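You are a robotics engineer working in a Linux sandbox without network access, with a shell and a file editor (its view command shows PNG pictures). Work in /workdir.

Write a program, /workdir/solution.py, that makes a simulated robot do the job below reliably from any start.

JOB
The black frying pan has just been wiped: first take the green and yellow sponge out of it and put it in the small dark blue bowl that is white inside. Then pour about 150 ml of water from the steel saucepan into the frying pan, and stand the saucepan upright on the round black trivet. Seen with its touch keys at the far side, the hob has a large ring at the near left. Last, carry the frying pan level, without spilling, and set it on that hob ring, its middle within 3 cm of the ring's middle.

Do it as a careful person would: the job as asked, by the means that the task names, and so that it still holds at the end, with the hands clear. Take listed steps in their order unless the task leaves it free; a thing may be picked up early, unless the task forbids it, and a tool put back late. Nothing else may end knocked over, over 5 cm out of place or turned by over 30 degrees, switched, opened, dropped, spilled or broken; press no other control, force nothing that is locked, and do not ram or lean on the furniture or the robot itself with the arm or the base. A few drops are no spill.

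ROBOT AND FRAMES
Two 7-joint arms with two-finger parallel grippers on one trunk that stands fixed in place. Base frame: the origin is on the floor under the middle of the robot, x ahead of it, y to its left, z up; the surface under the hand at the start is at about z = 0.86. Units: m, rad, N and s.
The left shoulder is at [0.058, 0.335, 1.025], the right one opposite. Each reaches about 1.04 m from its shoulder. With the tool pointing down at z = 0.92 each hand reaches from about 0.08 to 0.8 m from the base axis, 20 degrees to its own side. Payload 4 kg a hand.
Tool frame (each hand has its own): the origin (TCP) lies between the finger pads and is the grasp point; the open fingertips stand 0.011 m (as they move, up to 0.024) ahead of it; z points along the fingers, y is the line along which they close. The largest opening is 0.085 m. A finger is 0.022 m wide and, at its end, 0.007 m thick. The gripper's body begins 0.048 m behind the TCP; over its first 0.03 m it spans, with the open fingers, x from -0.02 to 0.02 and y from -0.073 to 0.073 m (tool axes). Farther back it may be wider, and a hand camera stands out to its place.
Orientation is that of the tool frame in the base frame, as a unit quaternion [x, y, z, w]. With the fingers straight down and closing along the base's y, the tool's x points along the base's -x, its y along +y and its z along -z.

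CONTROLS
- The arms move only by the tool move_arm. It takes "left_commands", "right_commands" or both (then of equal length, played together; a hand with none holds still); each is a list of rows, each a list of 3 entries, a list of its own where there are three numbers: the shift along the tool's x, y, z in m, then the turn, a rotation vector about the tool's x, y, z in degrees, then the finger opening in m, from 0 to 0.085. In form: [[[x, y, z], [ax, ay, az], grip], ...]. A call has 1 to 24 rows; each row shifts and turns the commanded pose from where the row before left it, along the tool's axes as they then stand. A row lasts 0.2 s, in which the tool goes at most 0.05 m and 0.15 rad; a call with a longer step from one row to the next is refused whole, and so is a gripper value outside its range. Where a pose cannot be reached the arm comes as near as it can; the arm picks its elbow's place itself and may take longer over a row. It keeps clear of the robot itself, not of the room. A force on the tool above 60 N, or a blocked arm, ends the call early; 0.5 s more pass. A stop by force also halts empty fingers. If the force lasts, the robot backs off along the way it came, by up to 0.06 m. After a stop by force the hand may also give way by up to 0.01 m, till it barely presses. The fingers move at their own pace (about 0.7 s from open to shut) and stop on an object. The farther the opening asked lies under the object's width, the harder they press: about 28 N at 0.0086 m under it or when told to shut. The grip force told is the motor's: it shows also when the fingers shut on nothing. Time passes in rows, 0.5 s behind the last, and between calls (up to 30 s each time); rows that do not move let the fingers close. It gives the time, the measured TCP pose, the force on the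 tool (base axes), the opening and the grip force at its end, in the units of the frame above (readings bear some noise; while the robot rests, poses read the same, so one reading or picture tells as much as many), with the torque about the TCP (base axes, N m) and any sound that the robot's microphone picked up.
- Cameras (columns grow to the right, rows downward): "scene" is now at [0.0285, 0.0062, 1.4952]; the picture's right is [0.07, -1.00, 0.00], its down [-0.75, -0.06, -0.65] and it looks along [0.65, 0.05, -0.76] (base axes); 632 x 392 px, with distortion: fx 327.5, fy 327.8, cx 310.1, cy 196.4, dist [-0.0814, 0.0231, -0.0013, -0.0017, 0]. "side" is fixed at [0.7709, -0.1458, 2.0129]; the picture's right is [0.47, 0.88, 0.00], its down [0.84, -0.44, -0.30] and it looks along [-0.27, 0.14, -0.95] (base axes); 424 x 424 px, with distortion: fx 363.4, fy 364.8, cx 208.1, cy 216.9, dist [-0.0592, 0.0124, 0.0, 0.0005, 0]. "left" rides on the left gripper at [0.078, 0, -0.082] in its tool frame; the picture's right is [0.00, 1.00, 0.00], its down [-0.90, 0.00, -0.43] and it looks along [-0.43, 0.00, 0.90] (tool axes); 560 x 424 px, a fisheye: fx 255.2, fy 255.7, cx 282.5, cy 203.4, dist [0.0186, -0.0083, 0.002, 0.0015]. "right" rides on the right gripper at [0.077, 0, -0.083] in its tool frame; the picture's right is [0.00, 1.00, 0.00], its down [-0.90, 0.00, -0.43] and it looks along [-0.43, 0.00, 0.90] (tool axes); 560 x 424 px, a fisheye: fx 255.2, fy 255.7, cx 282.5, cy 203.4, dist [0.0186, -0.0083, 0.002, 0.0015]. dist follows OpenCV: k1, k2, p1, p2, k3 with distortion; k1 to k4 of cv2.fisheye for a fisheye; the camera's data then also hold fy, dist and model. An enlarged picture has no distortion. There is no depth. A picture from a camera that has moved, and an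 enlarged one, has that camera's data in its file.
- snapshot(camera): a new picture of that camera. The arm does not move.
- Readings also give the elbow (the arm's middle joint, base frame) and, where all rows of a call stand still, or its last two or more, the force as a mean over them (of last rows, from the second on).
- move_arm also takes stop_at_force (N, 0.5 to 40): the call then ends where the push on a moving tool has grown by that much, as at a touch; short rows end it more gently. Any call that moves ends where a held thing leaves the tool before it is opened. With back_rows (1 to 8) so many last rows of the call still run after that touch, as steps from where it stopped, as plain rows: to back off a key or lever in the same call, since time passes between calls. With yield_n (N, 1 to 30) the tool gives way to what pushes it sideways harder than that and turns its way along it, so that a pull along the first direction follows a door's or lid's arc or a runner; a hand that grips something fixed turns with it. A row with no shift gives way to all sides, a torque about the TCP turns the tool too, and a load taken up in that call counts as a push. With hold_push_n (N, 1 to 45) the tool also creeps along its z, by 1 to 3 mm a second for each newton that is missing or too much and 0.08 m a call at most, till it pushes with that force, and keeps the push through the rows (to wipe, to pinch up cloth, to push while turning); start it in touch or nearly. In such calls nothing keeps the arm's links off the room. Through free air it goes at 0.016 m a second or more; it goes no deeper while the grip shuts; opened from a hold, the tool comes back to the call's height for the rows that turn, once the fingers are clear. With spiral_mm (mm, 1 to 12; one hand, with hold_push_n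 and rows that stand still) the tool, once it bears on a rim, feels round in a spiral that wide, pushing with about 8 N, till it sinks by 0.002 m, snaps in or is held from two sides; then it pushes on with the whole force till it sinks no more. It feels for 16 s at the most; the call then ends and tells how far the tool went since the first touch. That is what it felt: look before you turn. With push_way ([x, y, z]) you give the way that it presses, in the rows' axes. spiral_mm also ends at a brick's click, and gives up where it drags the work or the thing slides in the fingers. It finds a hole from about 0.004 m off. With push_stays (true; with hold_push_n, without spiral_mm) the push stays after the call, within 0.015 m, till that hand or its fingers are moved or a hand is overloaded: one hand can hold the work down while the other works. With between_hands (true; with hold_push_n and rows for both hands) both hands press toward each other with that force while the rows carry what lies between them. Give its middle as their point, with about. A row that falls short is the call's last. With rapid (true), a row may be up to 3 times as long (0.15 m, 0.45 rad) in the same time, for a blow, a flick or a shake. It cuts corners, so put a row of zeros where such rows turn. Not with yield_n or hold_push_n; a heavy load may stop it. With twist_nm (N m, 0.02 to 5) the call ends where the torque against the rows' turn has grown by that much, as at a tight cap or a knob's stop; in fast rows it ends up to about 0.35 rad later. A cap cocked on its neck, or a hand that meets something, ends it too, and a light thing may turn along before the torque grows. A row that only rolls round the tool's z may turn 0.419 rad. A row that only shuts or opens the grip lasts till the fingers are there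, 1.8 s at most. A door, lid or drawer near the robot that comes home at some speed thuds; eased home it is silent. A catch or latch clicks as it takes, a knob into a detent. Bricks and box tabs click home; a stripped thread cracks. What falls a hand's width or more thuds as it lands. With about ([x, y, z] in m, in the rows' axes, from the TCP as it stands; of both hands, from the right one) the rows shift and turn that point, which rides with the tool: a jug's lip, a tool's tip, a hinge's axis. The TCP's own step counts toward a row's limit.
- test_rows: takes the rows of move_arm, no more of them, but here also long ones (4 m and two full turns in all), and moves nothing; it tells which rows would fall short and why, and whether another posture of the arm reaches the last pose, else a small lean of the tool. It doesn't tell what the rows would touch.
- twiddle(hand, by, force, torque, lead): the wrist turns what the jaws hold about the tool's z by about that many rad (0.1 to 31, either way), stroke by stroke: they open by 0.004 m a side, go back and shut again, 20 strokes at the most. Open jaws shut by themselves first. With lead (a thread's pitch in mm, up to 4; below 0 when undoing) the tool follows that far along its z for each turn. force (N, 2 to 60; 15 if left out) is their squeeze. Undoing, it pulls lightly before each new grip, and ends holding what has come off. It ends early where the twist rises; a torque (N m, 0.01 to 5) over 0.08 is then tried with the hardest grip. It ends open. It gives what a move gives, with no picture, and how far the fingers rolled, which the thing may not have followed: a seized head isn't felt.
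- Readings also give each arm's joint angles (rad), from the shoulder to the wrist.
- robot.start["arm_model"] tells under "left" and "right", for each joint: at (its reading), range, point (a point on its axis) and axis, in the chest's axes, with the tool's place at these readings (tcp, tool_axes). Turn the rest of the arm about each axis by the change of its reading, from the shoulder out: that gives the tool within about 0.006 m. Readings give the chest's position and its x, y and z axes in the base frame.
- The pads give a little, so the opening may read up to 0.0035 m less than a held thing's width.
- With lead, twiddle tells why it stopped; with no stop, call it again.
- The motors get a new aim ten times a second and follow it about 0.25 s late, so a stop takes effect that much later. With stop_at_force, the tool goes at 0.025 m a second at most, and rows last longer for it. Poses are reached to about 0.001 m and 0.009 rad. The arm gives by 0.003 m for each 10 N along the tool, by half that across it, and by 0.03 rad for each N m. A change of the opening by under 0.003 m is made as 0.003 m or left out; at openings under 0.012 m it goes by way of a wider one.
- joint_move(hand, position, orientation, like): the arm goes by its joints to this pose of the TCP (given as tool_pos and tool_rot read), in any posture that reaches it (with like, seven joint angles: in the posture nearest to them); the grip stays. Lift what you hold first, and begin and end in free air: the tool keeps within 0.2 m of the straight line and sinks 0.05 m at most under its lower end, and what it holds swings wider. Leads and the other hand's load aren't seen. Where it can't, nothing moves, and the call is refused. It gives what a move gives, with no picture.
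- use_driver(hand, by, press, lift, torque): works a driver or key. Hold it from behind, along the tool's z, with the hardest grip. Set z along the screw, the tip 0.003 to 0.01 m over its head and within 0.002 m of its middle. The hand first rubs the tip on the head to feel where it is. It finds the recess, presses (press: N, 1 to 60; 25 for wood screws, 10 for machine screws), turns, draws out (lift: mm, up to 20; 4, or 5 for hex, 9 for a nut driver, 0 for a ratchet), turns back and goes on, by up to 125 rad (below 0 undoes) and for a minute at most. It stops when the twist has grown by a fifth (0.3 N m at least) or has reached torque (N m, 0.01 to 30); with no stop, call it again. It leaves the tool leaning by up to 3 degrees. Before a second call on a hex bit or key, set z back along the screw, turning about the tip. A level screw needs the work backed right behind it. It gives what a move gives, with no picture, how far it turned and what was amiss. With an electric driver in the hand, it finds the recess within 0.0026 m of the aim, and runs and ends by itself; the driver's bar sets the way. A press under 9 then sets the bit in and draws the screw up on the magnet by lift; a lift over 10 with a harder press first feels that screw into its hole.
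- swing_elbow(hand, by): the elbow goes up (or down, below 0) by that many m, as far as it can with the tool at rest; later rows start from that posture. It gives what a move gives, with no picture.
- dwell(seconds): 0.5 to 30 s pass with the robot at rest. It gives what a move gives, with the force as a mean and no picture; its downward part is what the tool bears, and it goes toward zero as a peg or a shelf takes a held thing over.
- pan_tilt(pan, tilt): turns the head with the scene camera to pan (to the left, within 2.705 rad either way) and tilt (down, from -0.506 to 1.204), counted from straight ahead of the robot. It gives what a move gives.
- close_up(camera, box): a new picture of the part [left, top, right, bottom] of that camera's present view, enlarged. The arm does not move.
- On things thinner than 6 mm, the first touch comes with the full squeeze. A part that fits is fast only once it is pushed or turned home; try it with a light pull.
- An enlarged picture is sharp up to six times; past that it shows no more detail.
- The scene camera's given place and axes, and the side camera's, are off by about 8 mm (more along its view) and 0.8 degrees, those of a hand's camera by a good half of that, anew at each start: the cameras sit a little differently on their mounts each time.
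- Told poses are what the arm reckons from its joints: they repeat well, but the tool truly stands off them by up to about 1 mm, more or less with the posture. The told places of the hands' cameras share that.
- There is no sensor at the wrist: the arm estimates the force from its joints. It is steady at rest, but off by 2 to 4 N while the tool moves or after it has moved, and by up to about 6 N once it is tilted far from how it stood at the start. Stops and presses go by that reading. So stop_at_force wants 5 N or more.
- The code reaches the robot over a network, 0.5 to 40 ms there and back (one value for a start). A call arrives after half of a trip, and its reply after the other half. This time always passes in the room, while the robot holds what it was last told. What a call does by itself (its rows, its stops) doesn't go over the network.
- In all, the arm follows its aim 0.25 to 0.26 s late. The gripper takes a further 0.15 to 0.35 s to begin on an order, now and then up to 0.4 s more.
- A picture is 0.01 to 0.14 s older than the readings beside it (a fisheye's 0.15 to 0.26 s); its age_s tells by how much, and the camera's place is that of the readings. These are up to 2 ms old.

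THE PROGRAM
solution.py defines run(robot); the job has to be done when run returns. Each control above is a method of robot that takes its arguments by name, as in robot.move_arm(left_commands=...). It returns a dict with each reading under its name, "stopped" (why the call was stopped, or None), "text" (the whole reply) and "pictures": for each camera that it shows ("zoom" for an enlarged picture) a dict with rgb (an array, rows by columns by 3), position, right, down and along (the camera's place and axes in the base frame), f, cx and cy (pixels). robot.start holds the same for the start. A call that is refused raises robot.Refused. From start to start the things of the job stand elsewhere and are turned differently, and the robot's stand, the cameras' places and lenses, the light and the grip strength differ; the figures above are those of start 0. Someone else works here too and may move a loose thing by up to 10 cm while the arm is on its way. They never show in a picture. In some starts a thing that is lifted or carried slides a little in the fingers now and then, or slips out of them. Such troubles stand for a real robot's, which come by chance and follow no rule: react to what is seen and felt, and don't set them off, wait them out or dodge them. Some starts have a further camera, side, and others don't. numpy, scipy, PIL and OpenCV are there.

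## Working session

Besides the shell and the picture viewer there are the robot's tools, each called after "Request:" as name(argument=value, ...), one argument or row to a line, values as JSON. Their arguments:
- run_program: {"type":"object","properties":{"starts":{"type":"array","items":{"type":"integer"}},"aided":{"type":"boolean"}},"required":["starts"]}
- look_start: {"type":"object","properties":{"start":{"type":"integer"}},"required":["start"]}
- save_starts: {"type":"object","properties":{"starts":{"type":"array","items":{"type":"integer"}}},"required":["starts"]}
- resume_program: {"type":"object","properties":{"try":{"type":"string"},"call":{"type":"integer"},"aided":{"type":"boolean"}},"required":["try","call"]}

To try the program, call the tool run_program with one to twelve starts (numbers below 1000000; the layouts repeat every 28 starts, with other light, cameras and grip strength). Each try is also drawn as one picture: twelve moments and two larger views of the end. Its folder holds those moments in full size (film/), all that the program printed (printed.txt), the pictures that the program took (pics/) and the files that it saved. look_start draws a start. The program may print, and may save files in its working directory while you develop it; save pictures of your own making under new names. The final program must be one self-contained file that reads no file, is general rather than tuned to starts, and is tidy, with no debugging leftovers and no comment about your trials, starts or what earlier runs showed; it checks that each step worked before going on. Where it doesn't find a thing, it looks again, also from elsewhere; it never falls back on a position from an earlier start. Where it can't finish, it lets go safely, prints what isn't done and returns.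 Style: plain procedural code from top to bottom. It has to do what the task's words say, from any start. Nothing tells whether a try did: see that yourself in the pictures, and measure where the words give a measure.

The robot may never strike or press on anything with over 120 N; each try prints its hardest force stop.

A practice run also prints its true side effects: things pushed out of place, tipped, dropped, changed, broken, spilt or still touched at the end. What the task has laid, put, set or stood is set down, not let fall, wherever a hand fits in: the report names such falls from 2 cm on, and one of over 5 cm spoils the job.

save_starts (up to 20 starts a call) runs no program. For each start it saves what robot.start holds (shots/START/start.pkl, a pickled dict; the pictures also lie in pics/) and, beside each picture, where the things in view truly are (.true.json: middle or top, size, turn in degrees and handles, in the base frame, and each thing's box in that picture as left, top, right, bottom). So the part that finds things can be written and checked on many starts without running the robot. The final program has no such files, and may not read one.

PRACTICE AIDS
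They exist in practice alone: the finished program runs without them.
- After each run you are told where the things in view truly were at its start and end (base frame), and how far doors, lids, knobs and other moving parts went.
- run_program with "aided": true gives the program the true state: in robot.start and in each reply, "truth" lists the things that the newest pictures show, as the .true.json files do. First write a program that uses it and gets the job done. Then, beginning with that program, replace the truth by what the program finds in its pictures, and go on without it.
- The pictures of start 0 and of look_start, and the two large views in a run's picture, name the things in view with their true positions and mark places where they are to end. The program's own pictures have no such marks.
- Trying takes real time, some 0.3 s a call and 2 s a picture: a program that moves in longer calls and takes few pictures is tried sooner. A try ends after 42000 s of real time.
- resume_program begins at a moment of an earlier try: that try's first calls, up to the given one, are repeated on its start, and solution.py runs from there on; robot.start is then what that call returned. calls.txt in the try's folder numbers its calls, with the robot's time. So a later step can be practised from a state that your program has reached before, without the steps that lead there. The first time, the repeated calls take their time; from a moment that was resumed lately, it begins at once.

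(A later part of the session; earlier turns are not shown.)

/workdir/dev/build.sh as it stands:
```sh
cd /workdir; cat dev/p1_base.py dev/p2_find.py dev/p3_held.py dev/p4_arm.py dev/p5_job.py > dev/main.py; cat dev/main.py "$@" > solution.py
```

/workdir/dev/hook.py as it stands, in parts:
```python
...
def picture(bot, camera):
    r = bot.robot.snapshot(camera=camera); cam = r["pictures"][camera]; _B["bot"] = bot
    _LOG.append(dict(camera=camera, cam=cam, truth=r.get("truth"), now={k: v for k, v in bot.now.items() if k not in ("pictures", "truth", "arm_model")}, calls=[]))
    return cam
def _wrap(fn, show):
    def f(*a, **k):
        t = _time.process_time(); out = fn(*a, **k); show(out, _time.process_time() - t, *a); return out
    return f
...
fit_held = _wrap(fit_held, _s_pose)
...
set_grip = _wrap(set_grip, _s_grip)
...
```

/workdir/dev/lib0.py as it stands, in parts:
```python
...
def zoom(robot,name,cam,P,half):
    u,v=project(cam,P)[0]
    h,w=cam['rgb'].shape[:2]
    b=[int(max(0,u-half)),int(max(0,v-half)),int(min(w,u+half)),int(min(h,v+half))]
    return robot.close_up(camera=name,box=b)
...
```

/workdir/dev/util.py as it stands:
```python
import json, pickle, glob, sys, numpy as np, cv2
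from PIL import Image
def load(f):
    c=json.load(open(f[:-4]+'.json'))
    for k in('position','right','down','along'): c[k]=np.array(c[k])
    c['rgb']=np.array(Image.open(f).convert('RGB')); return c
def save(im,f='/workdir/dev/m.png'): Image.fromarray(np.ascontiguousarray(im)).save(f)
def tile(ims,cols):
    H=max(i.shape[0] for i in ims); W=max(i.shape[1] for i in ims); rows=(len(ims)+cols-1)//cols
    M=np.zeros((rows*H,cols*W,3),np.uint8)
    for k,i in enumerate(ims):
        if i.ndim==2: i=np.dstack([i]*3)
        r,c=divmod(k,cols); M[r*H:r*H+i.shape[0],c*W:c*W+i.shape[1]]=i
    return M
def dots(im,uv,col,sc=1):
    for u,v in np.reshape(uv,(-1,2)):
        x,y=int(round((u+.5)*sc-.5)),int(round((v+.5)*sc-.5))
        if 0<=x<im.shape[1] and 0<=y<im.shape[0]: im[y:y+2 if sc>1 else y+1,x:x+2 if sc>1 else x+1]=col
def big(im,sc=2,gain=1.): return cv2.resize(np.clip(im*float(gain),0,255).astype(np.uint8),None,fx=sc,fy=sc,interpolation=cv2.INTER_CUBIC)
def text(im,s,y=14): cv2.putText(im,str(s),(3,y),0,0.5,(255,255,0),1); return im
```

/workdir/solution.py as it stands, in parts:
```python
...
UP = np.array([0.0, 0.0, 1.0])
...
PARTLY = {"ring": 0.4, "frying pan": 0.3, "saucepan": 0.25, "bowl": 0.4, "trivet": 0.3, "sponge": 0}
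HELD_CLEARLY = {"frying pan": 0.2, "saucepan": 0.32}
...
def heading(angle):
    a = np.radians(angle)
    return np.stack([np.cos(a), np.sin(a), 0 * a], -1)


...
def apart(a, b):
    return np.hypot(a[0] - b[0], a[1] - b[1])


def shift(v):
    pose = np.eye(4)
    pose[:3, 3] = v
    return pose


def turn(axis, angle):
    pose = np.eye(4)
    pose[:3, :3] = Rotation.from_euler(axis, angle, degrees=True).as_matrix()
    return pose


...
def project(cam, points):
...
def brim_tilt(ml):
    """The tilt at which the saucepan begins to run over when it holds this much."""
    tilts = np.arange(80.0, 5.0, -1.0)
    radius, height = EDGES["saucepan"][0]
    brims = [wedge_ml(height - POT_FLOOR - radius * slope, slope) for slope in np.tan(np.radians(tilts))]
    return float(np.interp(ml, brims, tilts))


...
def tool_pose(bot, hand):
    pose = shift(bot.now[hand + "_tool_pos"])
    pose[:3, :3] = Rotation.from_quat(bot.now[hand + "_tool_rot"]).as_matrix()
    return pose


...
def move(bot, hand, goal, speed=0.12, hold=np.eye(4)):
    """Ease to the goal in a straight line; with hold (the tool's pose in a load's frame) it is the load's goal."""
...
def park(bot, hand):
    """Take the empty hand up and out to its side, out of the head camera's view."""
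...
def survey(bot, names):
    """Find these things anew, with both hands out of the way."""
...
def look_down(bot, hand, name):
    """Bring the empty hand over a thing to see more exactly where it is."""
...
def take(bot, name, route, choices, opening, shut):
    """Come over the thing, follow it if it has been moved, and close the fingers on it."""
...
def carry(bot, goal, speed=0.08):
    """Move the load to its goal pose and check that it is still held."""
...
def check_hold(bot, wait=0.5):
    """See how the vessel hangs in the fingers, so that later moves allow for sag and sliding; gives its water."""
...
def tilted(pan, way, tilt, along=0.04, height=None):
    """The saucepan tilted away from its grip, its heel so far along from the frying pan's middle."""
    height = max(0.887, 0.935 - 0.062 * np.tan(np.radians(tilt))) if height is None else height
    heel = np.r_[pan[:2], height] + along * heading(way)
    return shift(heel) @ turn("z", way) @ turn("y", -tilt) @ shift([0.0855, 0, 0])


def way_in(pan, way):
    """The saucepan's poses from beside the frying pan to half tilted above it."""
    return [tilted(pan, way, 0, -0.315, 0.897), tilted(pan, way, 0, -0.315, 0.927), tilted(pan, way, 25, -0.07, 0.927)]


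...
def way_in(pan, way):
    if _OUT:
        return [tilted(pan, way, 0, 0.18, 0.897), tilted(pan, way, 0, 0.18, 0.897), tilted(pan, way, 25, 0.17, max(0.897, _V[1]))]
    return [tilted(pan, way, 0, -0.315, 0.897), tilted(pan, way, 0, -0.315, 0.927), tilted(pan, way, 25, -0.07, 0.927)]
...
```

```bash
cd /workdir; for s in 56 58 60 61 88 86 64 65 89 68 92 96; do echo == $s $(grep -E "held" runs/019_start$s/log.txt | tail -3 | sed -E 's/.*(tilt [0-9.]+).*(ml [0-9]+).*/\1 \2;/') $(grep heel runs/019_start$s/log.txt | tail -1); done; for s in 58 89; do grep zoom runs/019_start$s/log.txt | cut -d'[' -f1 | tr '\n' ' '; echo; done; cat > dev/zooms.py <<'E'
import sys,pickle; sys.path.insert(0,'/workdir/dev')
from util import *
ims=[]
for a in sys.argv[4:]:
    run,idx=a.split(':'); Z=[z for z in pickle.load(open(f'/workdir/runs/{run}/zoom.pkl','rb')) if z[0]==sys.argv[3]]
    for i in map(int,idx.split(',')):
        im=cv2.imdecode(Z[i][3],1); ims.append(text(big(im,int(sys.argv[2])/im.shape[1],1.3),f'{run} {Z[i][1]} t{Z[i][2]}'))
save(tile(ims,int(sys.argv[1])))
E
python3 dev/zooms.py 3 640 left 019_start58:3,5,6,7,8,10 019_start89:3,4,5,6,7,9
```

```text
== 56 tilt 34.9 ml 382; tilt 46.0 ml 336; tilt 48.6 ml 305; heel [0.03143893 0.02450442 0.87339795]
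== 58 tilt 37.1 ml 419; tilt 43.2 ml 399; tilt 46.7 ml 381; heel [0.04007114 0.02689838 0.88282508]
== 60 tilt 34.9 ml 468; tilt 41.3 ml 442; tilt 45.1 ml 415; heel [0.04952125 0.0316297 0.92072783]
== 61 tilt 37.4 ml 407; tilt 44.7 ml 394; tilt 47.3 ml 359; heel [0.04912084 0.03063979 0.92611656]
== 88 tilt 40.5 ml 367; tilt 46.1 ml 331; tilt 49.7 ml 308; heel [0.04841524 0.03243245 0.9154544 ]
== 86 tilt 39.2 ml 340; tilt 48.3 ml 323; tilt 50.9 ml 290; heel [ 0.09277326 -0.1400995 0.87055403]
== 64 tilt 34.5 ml 465; tilt 43.6 ml 444; tilt 44.6 ml 389; heel [ 0.08530859 -0.13000877 0.88810944]
== 65 tilt 35.2 ml 271; tilt 54.5 ml 258; tilt 56.5 ml 236; heel [-0.01235282 -0.00850146 0.86756089]
== 89 tilt 34.9 ml 464; tilt 41.3 ml 446; tilt 44.2 ml 412; heel [0.04109672 0.02716395 0.89772121]
== 68 tilt 36.4 ml 367; tilt 46.5 ml 337; tilt 48.9 ml 319; heel [0.03084753 0.02346008 0.87477578]
== 92 tilt 35.3 ml 453; tilt 42.7 ml 435; tilt 46.7 ml 382; heel [ 0.08943488 -0.1394408 0.87296439]
== 96 tilt 35.9 ml 385; tilt 45.4 ml 375; tilt 48.1 ml 335; heel [ 0.07207742 -0.10047052 0.91485662]
  zoom start 127.3 real 1077    zoom -0.3 131.4 real 1317    zoom 0.1 135.6 real 1539    zoom 0.5 139.7 real 1766    zoom 0.9 143.9 real 2026    zoom 1.3 148.0 real 2328    zoom 1.8 152.2 real 2619    zoom 2.2 156.3 real 2901    zoom 2.2 157.9 real 2985    zoom 3.5 161.2 real 3169    zoom 4.8 162.8 real 3266    zoom 4.8 164.3 real 3367  
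  zoom start 131.2 real 1465    zoom -0.2 132.9 real 1595    zoom 0.3 134.7 real 1735    zoom 0.8 136.4 real 1867    zoom 1.3 138.1 real 2007    zoom 1.8 139.9 real 2169    zoom 1.8 141.4 real 2325    zoom 3.1 143.9 real 2601    zoom 4.4 145.8 real 2810    zoom 4.4 147.3 real 2935  
```

View /workdir/dev/m.png

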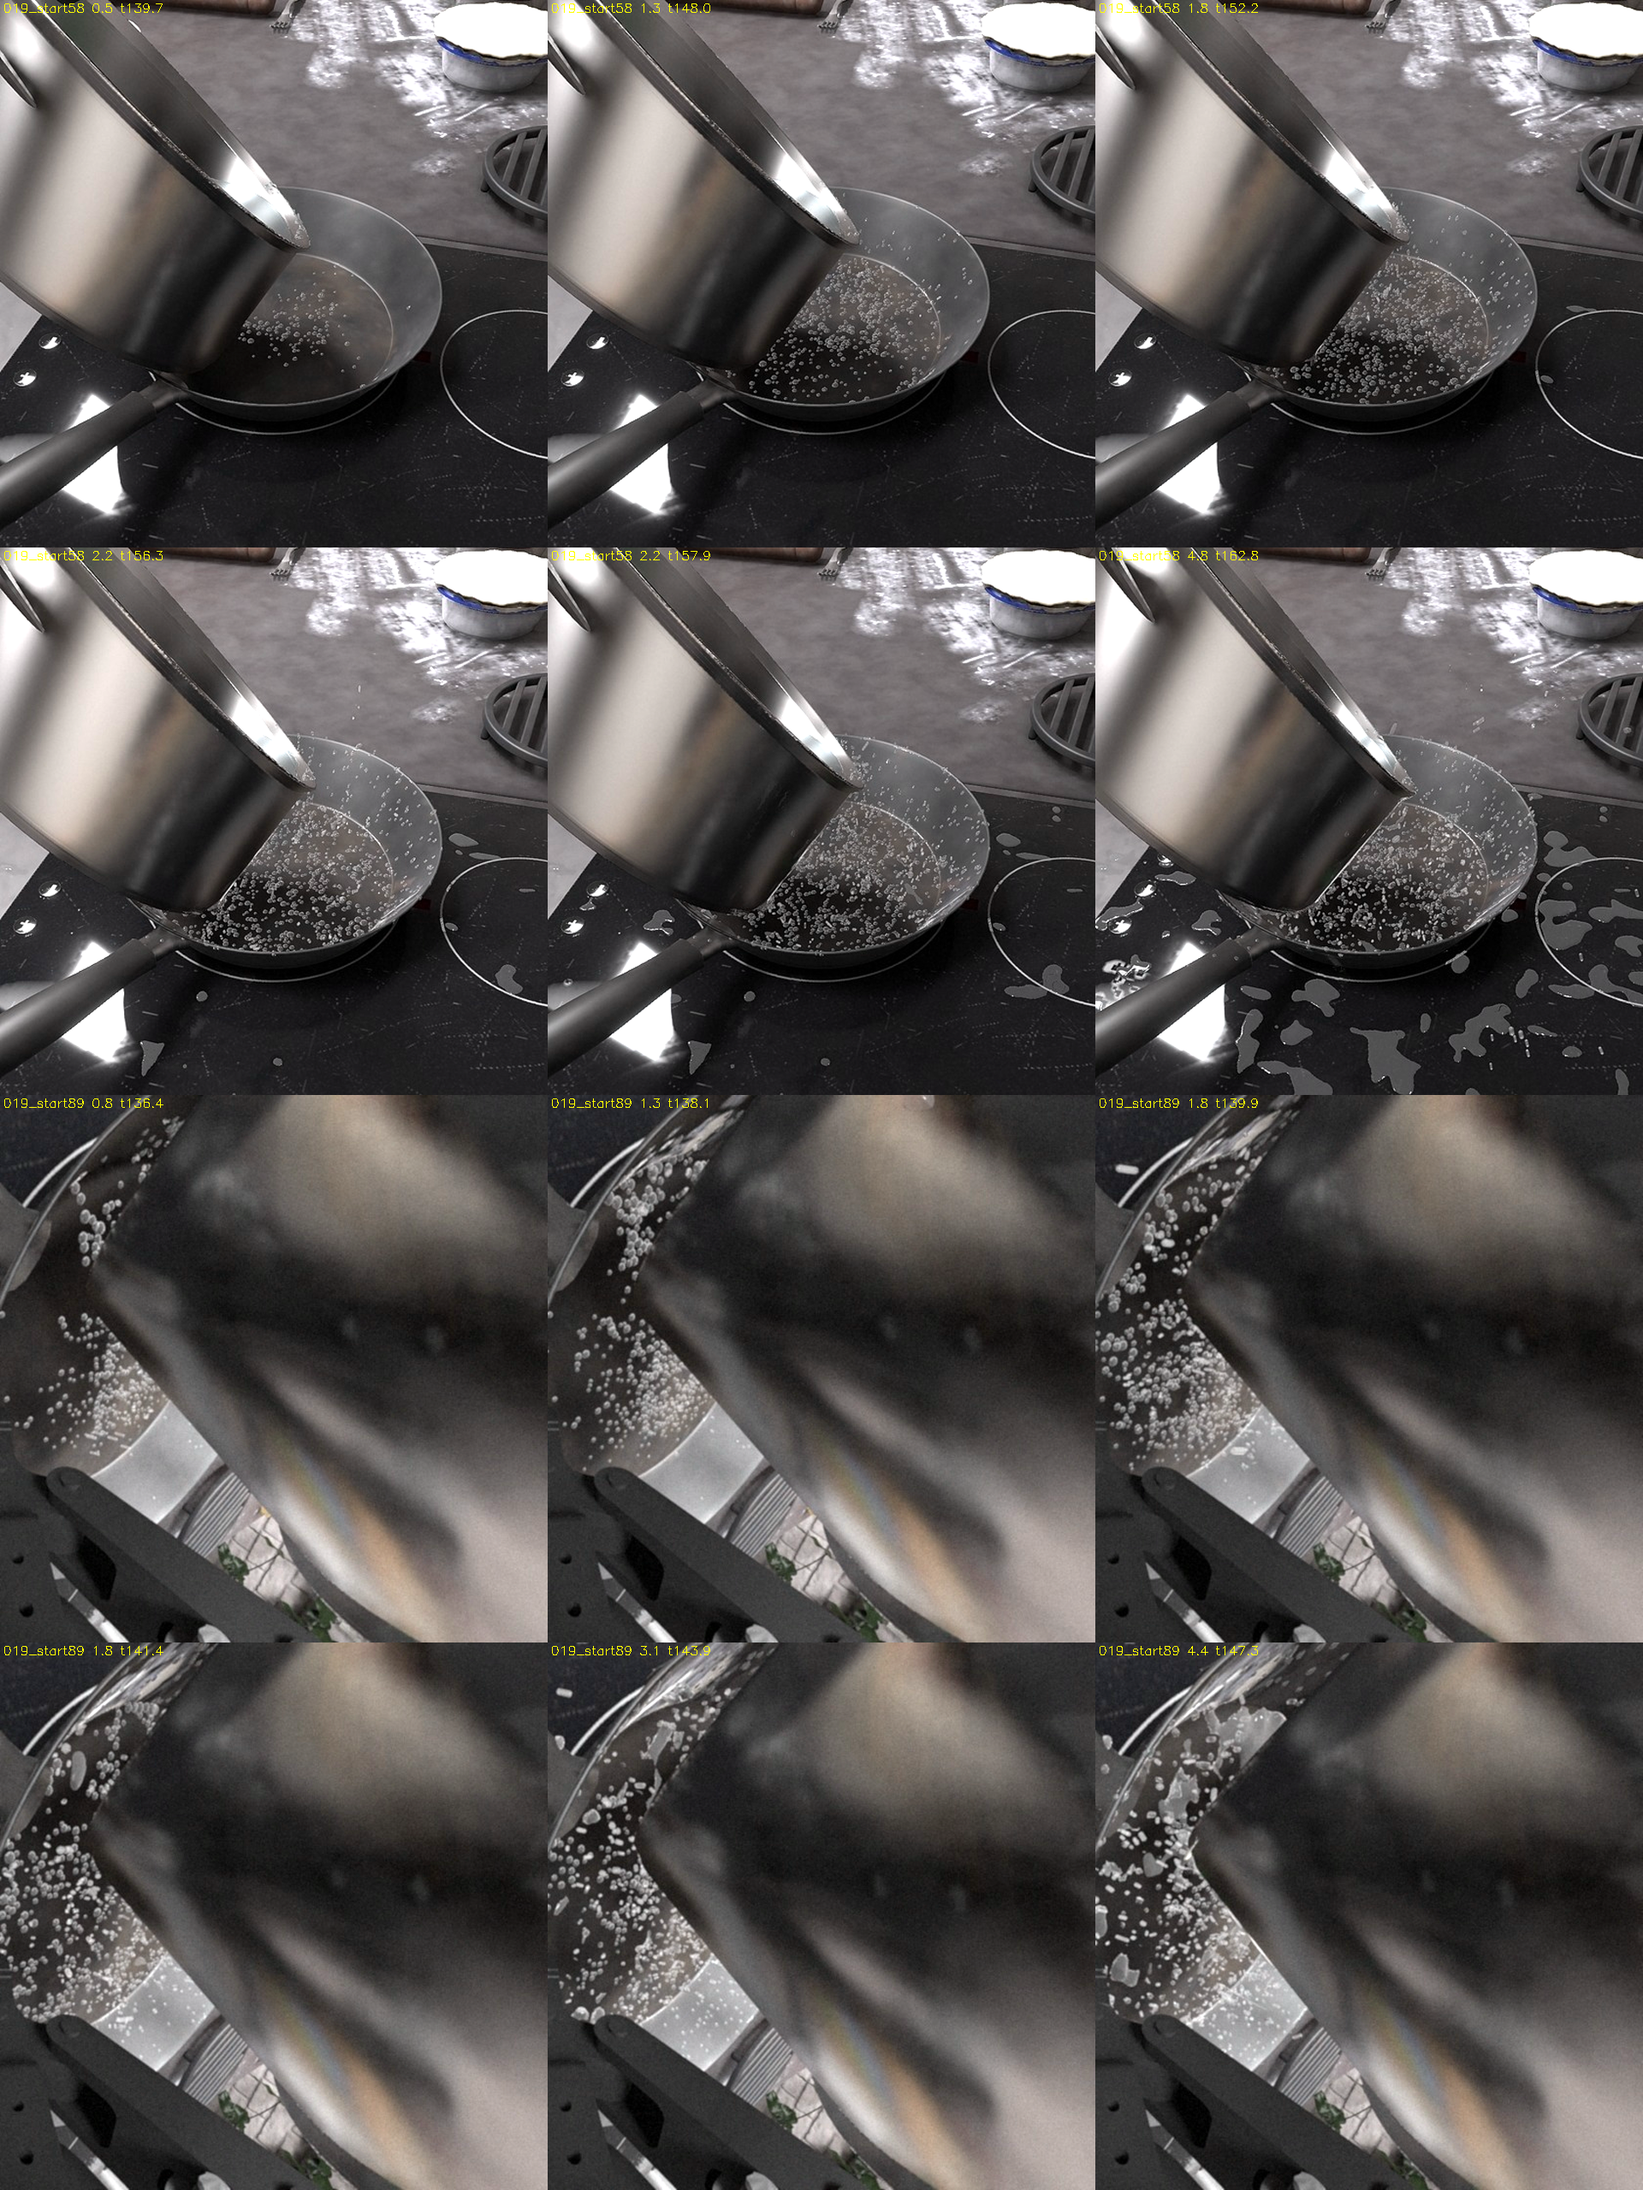

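```bash
cd /workdir; python3 - <<'E'
import sys,pickle; sys.path.insert(0,'/workdir/dev')
from util import *
ims=[]
for run,c,idx in (('019_start89','scene',(6,8,9)),('019_start61','scene',(4,6,10)),('019_start96','left',(5,7,9))):
    Z=[z for z in pickle.load(open(f'/workdir/runs/{run}/zoom.pkl','rb')) if z[0]==c]
    for i in idx:
        i=min(i,len(Z)-1); im=cv2.imdecode(Z[i][3],1); H,W=im.shape[:2]; m=0.2 if c=='scene' else 0.15
        im=im[int(m*H):int((1-m)*H),int(m*W):int((1-m)*W)]
        ims.append(text(big(im,620/im.shape[1],1.3),f'{run} {Z[i][1]} t{Z[i][2]}'))
print(H,W)
save(tile(ims,3))
E
grep -o "'name': 'frying pan'[^}]*" <(python3 -c "
import pickle
L=pickle.load(open('/workdir/runs/019_start89/log.pkl','rb'))
for e in L[-4:]: print(e['truth'])")
```

```text
560 560
'name': 'frying pan', 'centre': [0.567, 0.056, 0.906], 'size': [0.387, 0.238, 0.073], 'yaw': 69.0, 'tilt': 1, 'foot_top_z': [0.867, 0.945], 'handles': [[0.616, 0.182, 0.925]]
'name': 'frying pan', 'centre': [0.567, 0.056, 0.906], 'size': [0.387, 0.238, 0.073], 'yaw': 69.0, 'tilt': 1, 'foot_top_z': [0.867, 0.945], 'handles': [[0.616, 0.182, 0.925]]
'name': 'frying pan', 'centre': [0.567, 0.056, 0.906], 'size': [0.387, 0.238, 0.073], 'yaw': 69.0, 'tilt': 1, 'foot_top_z': [0.866, 0.945], 'handles': [[0.616, 0.182, 0.925]]
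'name': 'frying pan', 'centre': [0.567, 0.056, 0.906], 'size': [0.387, 0.238, 0.073], 'yaw': 69.0, 'tilt': 1, 'foot_top_z': [0.866, 0.945], 'handles': [[0.616, 0.182, 0.925]]
```

View /workdir/dev/m.png

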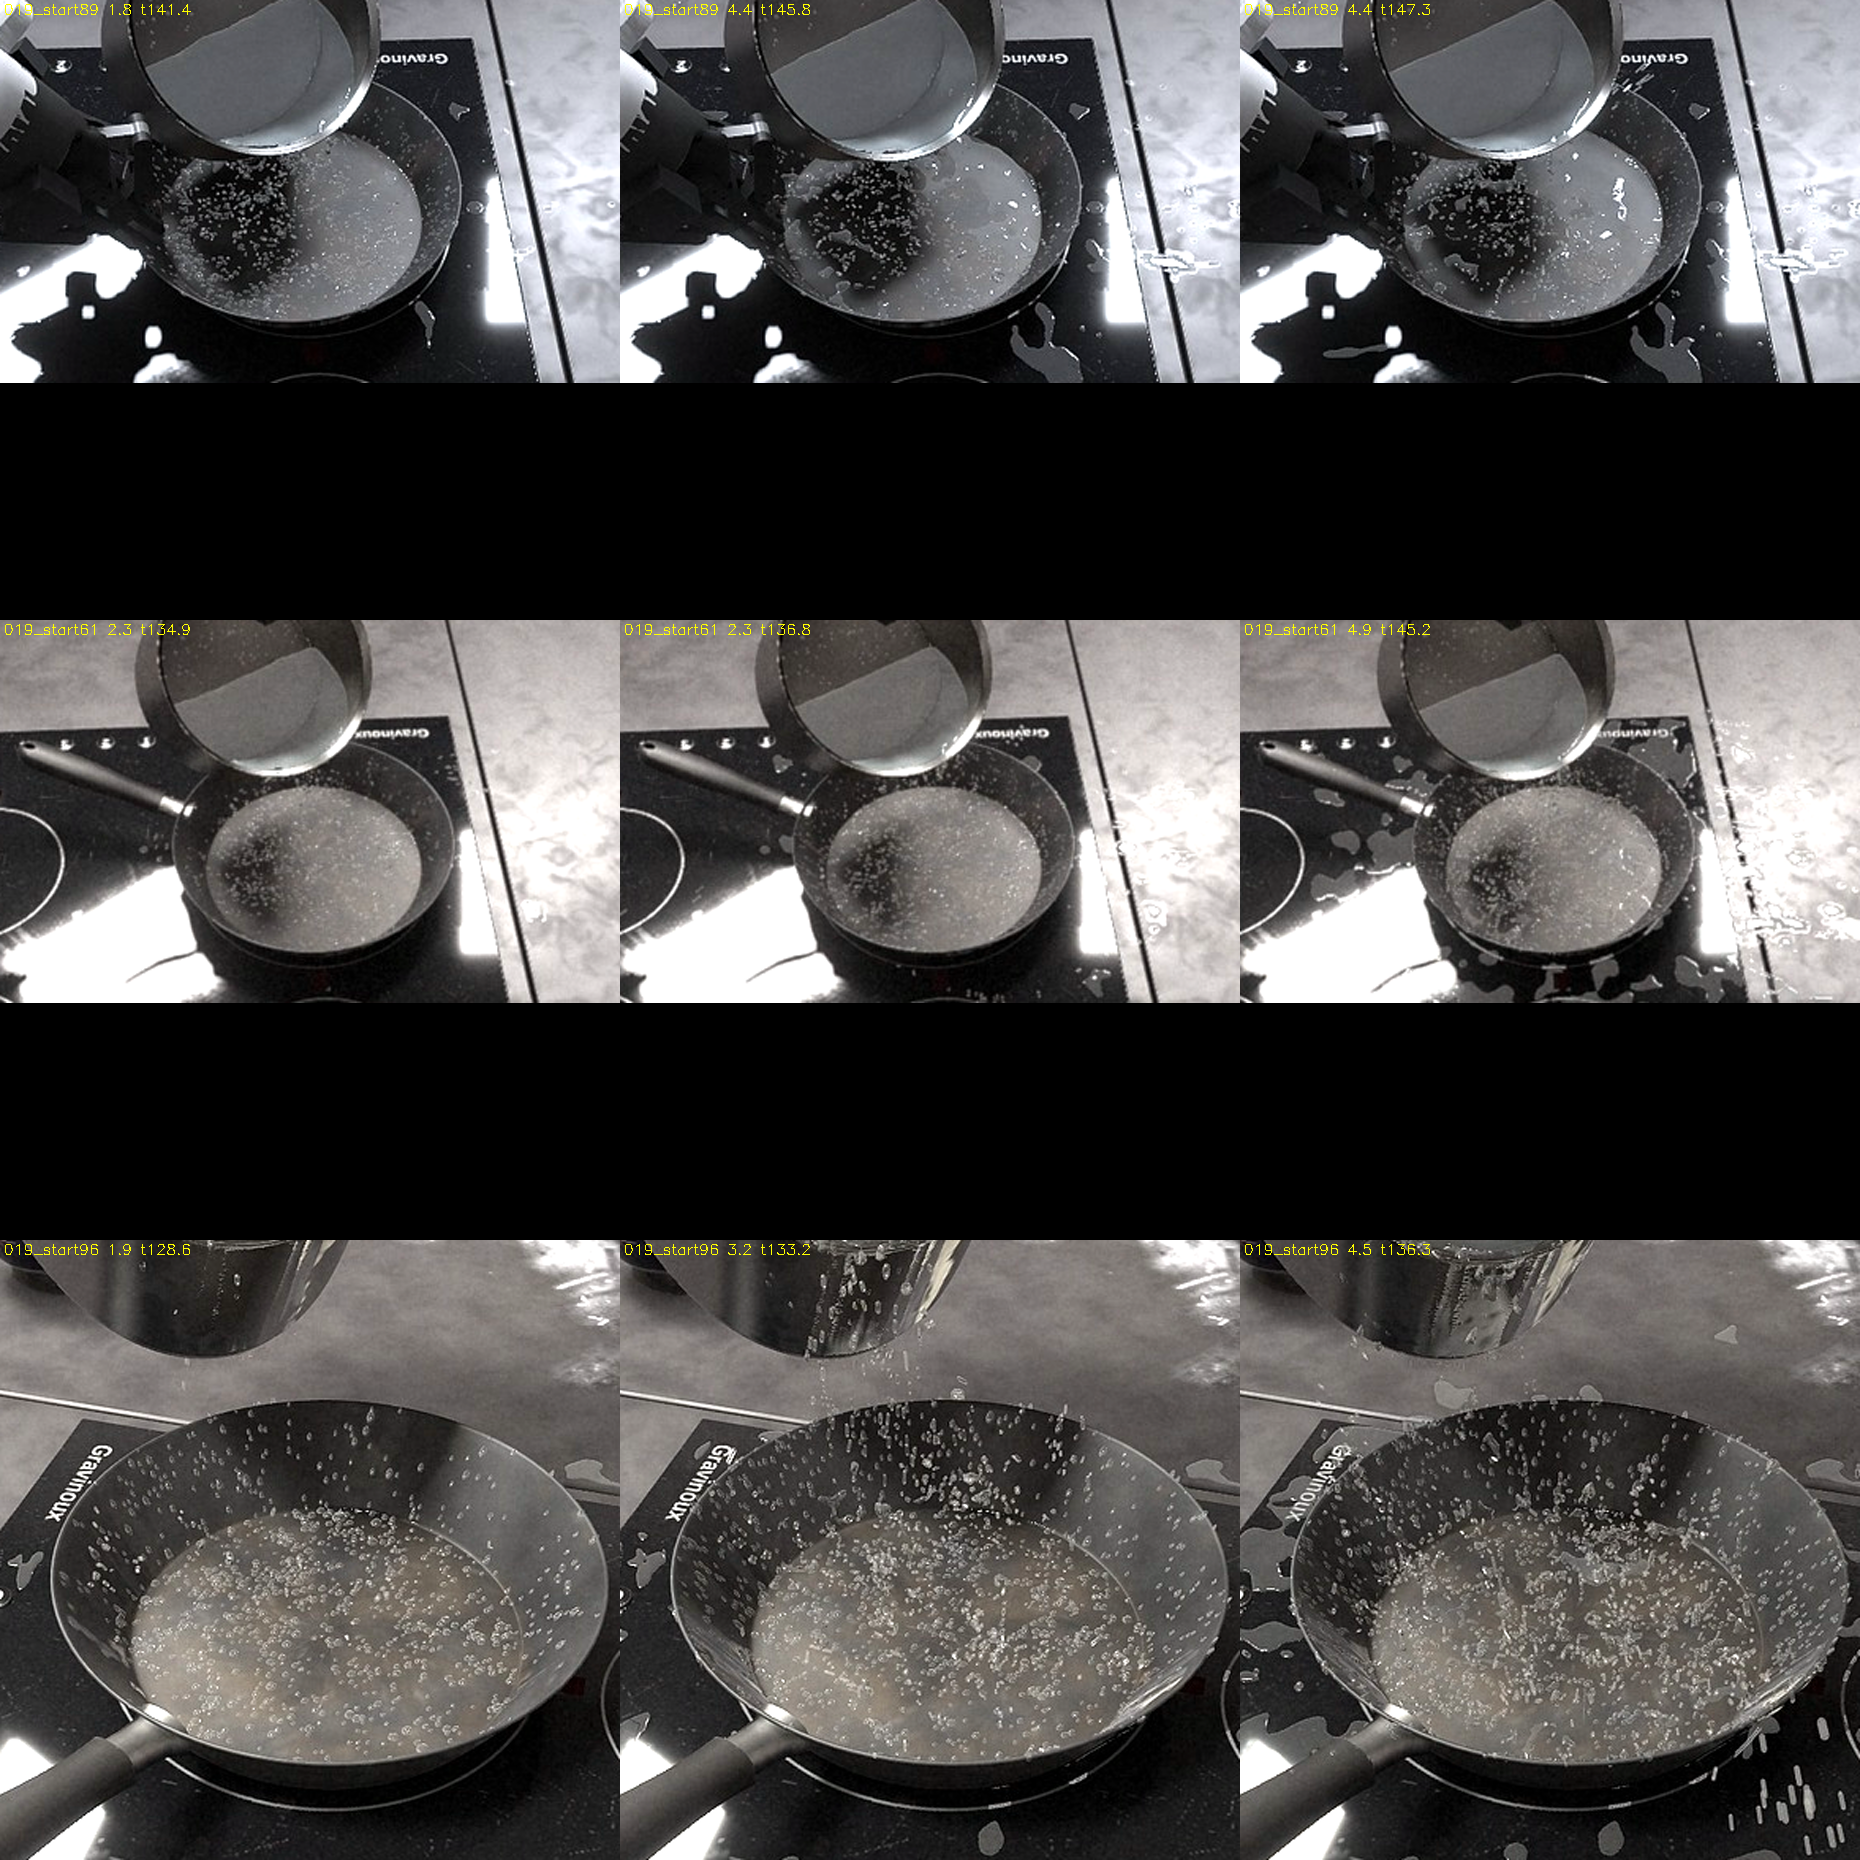

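```bash
cd /workdir; cat > dev/e11.py <<'E'

# ======== experiment
import os, re
_S = int(re.findall(r"start(\d+)", os.getcwd())[-1])
# pan tilt (None: not gripped), pivot lift, pour rate
_V = {58: (0, 0.015, 5), 60: (0, 0.0165, 1.2), 56: (0, 0, 1.2), 61: (5, 0.003, 1.2), 88: (10, 0.003, 1.2), 86: (10, 0.003, 5), 64: (10, 0.003, 0.5),
      65: (10, 0.014, 1.2), 89: (16, 0.003, 1.2), 68: (16, 0.003, 4), 92: (None, 0, 14), 96: (5, 0.014, 5)}[_S]
_Z = []
_T0 = _time.time()
def _s_play(out, dt, bot, hand, *a):
    print("  play", hand, bot.now["time_s"], "real %.0f" % (_time.time() - _T0), bot.now["left_wrist_force"], bot.now["right_wrist_force"], out or "")
play = _wrap(play, _s_play)
def _zoom(bot, cams, pan, tag):
    for camera, half in (("scene", 95), ("left", 150)):
        u, v = project(cams[camera], pan + 0.02 * UP)
        H, W = cams[camera]["rgb"].shape[:2]
        box = [int(max(u - half, 0)), int(max(v - 0.8 * half, 0)), int(min(u + half, W - 1)), int(min(v + 0.8 * half, H - 1))]
        if camera == "left" and _V[0] is None: continue
        r = bot.robot.close_up(camera=camera, box=box)
        _Z.append((camera, tag, bot.now["time_s"], cv2.imencode(".jpg", r["pictures"]["zoom"]["rgb"], [1, 92])[1]))
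    print("  zoom", tag, bot.now["time_s"], "real %.0f" % (_time.time() - _T0))
    _pk.dump(_Z, open("zoom.pkl", "wb"))
class Done(Exception): pass
def pour_and_stand(bot):
    if bot.now["time_s"] > 100: raise Done()
    survey(bot, ["frying pan", "saucepan"])
    lean, lift, rate = _V
    if lean is None:
        look_down(bot, "left", "frying pan"); park(bot, "left")
    else:
        bot.pan_goal = bot.place["frying pan"]
        take(bot, "frying pan", pan_route, list(product((50, 35), (1, -1), (0,))), 0.035, 0.0)
    pan, held, bot.load = bot.place["frying pan"], bot.load, None
    keep = globals()["park"]; globals()["park"] = lambda *a: None
    try:
        plan = take(bot, "saucepan", saucepan_route, list(product((-35, -48, -62), (1, -1), (0, -12, 12), (0, -20, 20))), 0.04, 0.0)
    finally:
        globals()["park"] = keep
    carry(bot, shift(0.037 * UP) @ bot.load.trail[0], 0.04)
    check_hold(bot)
    way = plan.way
    spot = pan + (0.045 if lean else 0) * heading(way - 90)
    beside, raised, half = way_in(spot, way)
    carry(bot, beside); carry(bot, raised)
    check_hold(bot)
    carry(bot, tilted(spot, way, 25, 0.0, 0.94), 0.07)
    def pan_to(lean, lift, speed):
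        if held: move(bot, "left", shift(lift * UP) @ held.trail[0] @ shift([-0.096, 0, 0]) @ turn("y", -lean) @ shift([0.096, 0, 0]), speed, held.hold)
    pan_to(lean, lift, 0.03)
    tilt = brim_tilt(check_hold(bot, 1)) - 6
    along, z = 0.025, 0.9 + max(lift - 0.005, 0) + 0.0005 * (lean or 0)
    carry(bot, tilted(spot, way, tilt, along, z + 0.005), 0.04)
    bot.now = bot.robot.dwell(seconds=1.5)
    aim = bot.aim["right"]
    pose, score, ml = fit_held(picture(bot, "right"), tool_pose(bot, "right"), "saucepan", aim @ np.linalg.inv(bot.load.hold))
    bot.load.hold = np.linalg.solve(pose, aim)
    cams = {c: picture(bot, c) for c in ("scene", "left")}
    tilt = brim_tilt(ml) - 1
    carry(bot, tilted(spot, way, tilt, along, z), 0.01)
    _zoom(bot, cams, pan, "start")
    def ramp(by, rows):
        nonlocal tilt
        play(bot, "right", [tilted(spot, way, tilt + by * (k + 1) / rows, along, z) @ bot.load.hold for k in range(rows)]); tilt += by
        _zoom(bot, cams, pan, "%.1f" % (tilt - brim_tilt(ml)))
    total = brim_tilt(ml - 150) + 2 - tilt
    if rate > 10:
        ramp(total + 6, 5); ramp(-8, 3); ramp(0, 2); ramp(0, 2)
    else:
        legs = int(np.ceil(total / rate / 2.6))
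        for _ in range(legs): ramp(total / legs, max(int((total / legs / rate - 0.4) / 0.2), 3))
        ramp(0, 4); ramp(0, 4)
    carry(bot, tilted(spot, way, 30, 0.0, 0.935), 0.04)
    _zoom(bot, cams, pan, "back")
    for _ in range(2):
        bot.now = bot.robot.dwell(seconds=2); _zoom(bot, cams, pan, "wait")
    fit_held(picture(bot, "right"), tool_pose(bot, "right"), "saucepan", bot.aim["right"] @ np.linalg.inv(bot.load.hold))
    picture(bot, "scene"); picture(bot, "left")
    if held:
        pan_to(0, 0.001, 0.02); _zoom(bot, cams, pan, "down")
        set_grip(bot, "left", 0.03); _zoom(bot, cams, pan, "open")
        for _ in range(2):
            bot.now = bot.robot.dwell(seconds=1.5); _zoom(bot, cams, pan, "wait")
    picture(bot, "scene")
    raise Done()
_run0 = _run
def _run(robot):
    try: _run0(robot)
    except Done: print("real %.0f" % (_time.time() - _T0))
_look = look_again
def look_again(bot, camera, name, with_handle=False):
    if name == "bowl" and bot.load and apart(bot.aim[camera][:3, 3], bot.place["bowl"]) < 0.03: return None
    return _look(bot, camera, name, with_handle)
PARTLY["bowl"] = 0.33; HELD_CLEARLY["saucepan"] = 0.28
E
sh dev/build.sh dev/hook.py dev/e11.py; cd /tmp/start56; python3 -c "
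import sys; sys.path.insert(0,'/workdir')
import solution"; python3 -m pyflakes /workdir/solution.py 2>&1 | head; rm -rf /workdir/runs/018*/pics; df -h /workdir | tail -1
```

```text
python3.13: No module named pyflakes
/dev/vda        252G  2.4G   79G   3% /
```

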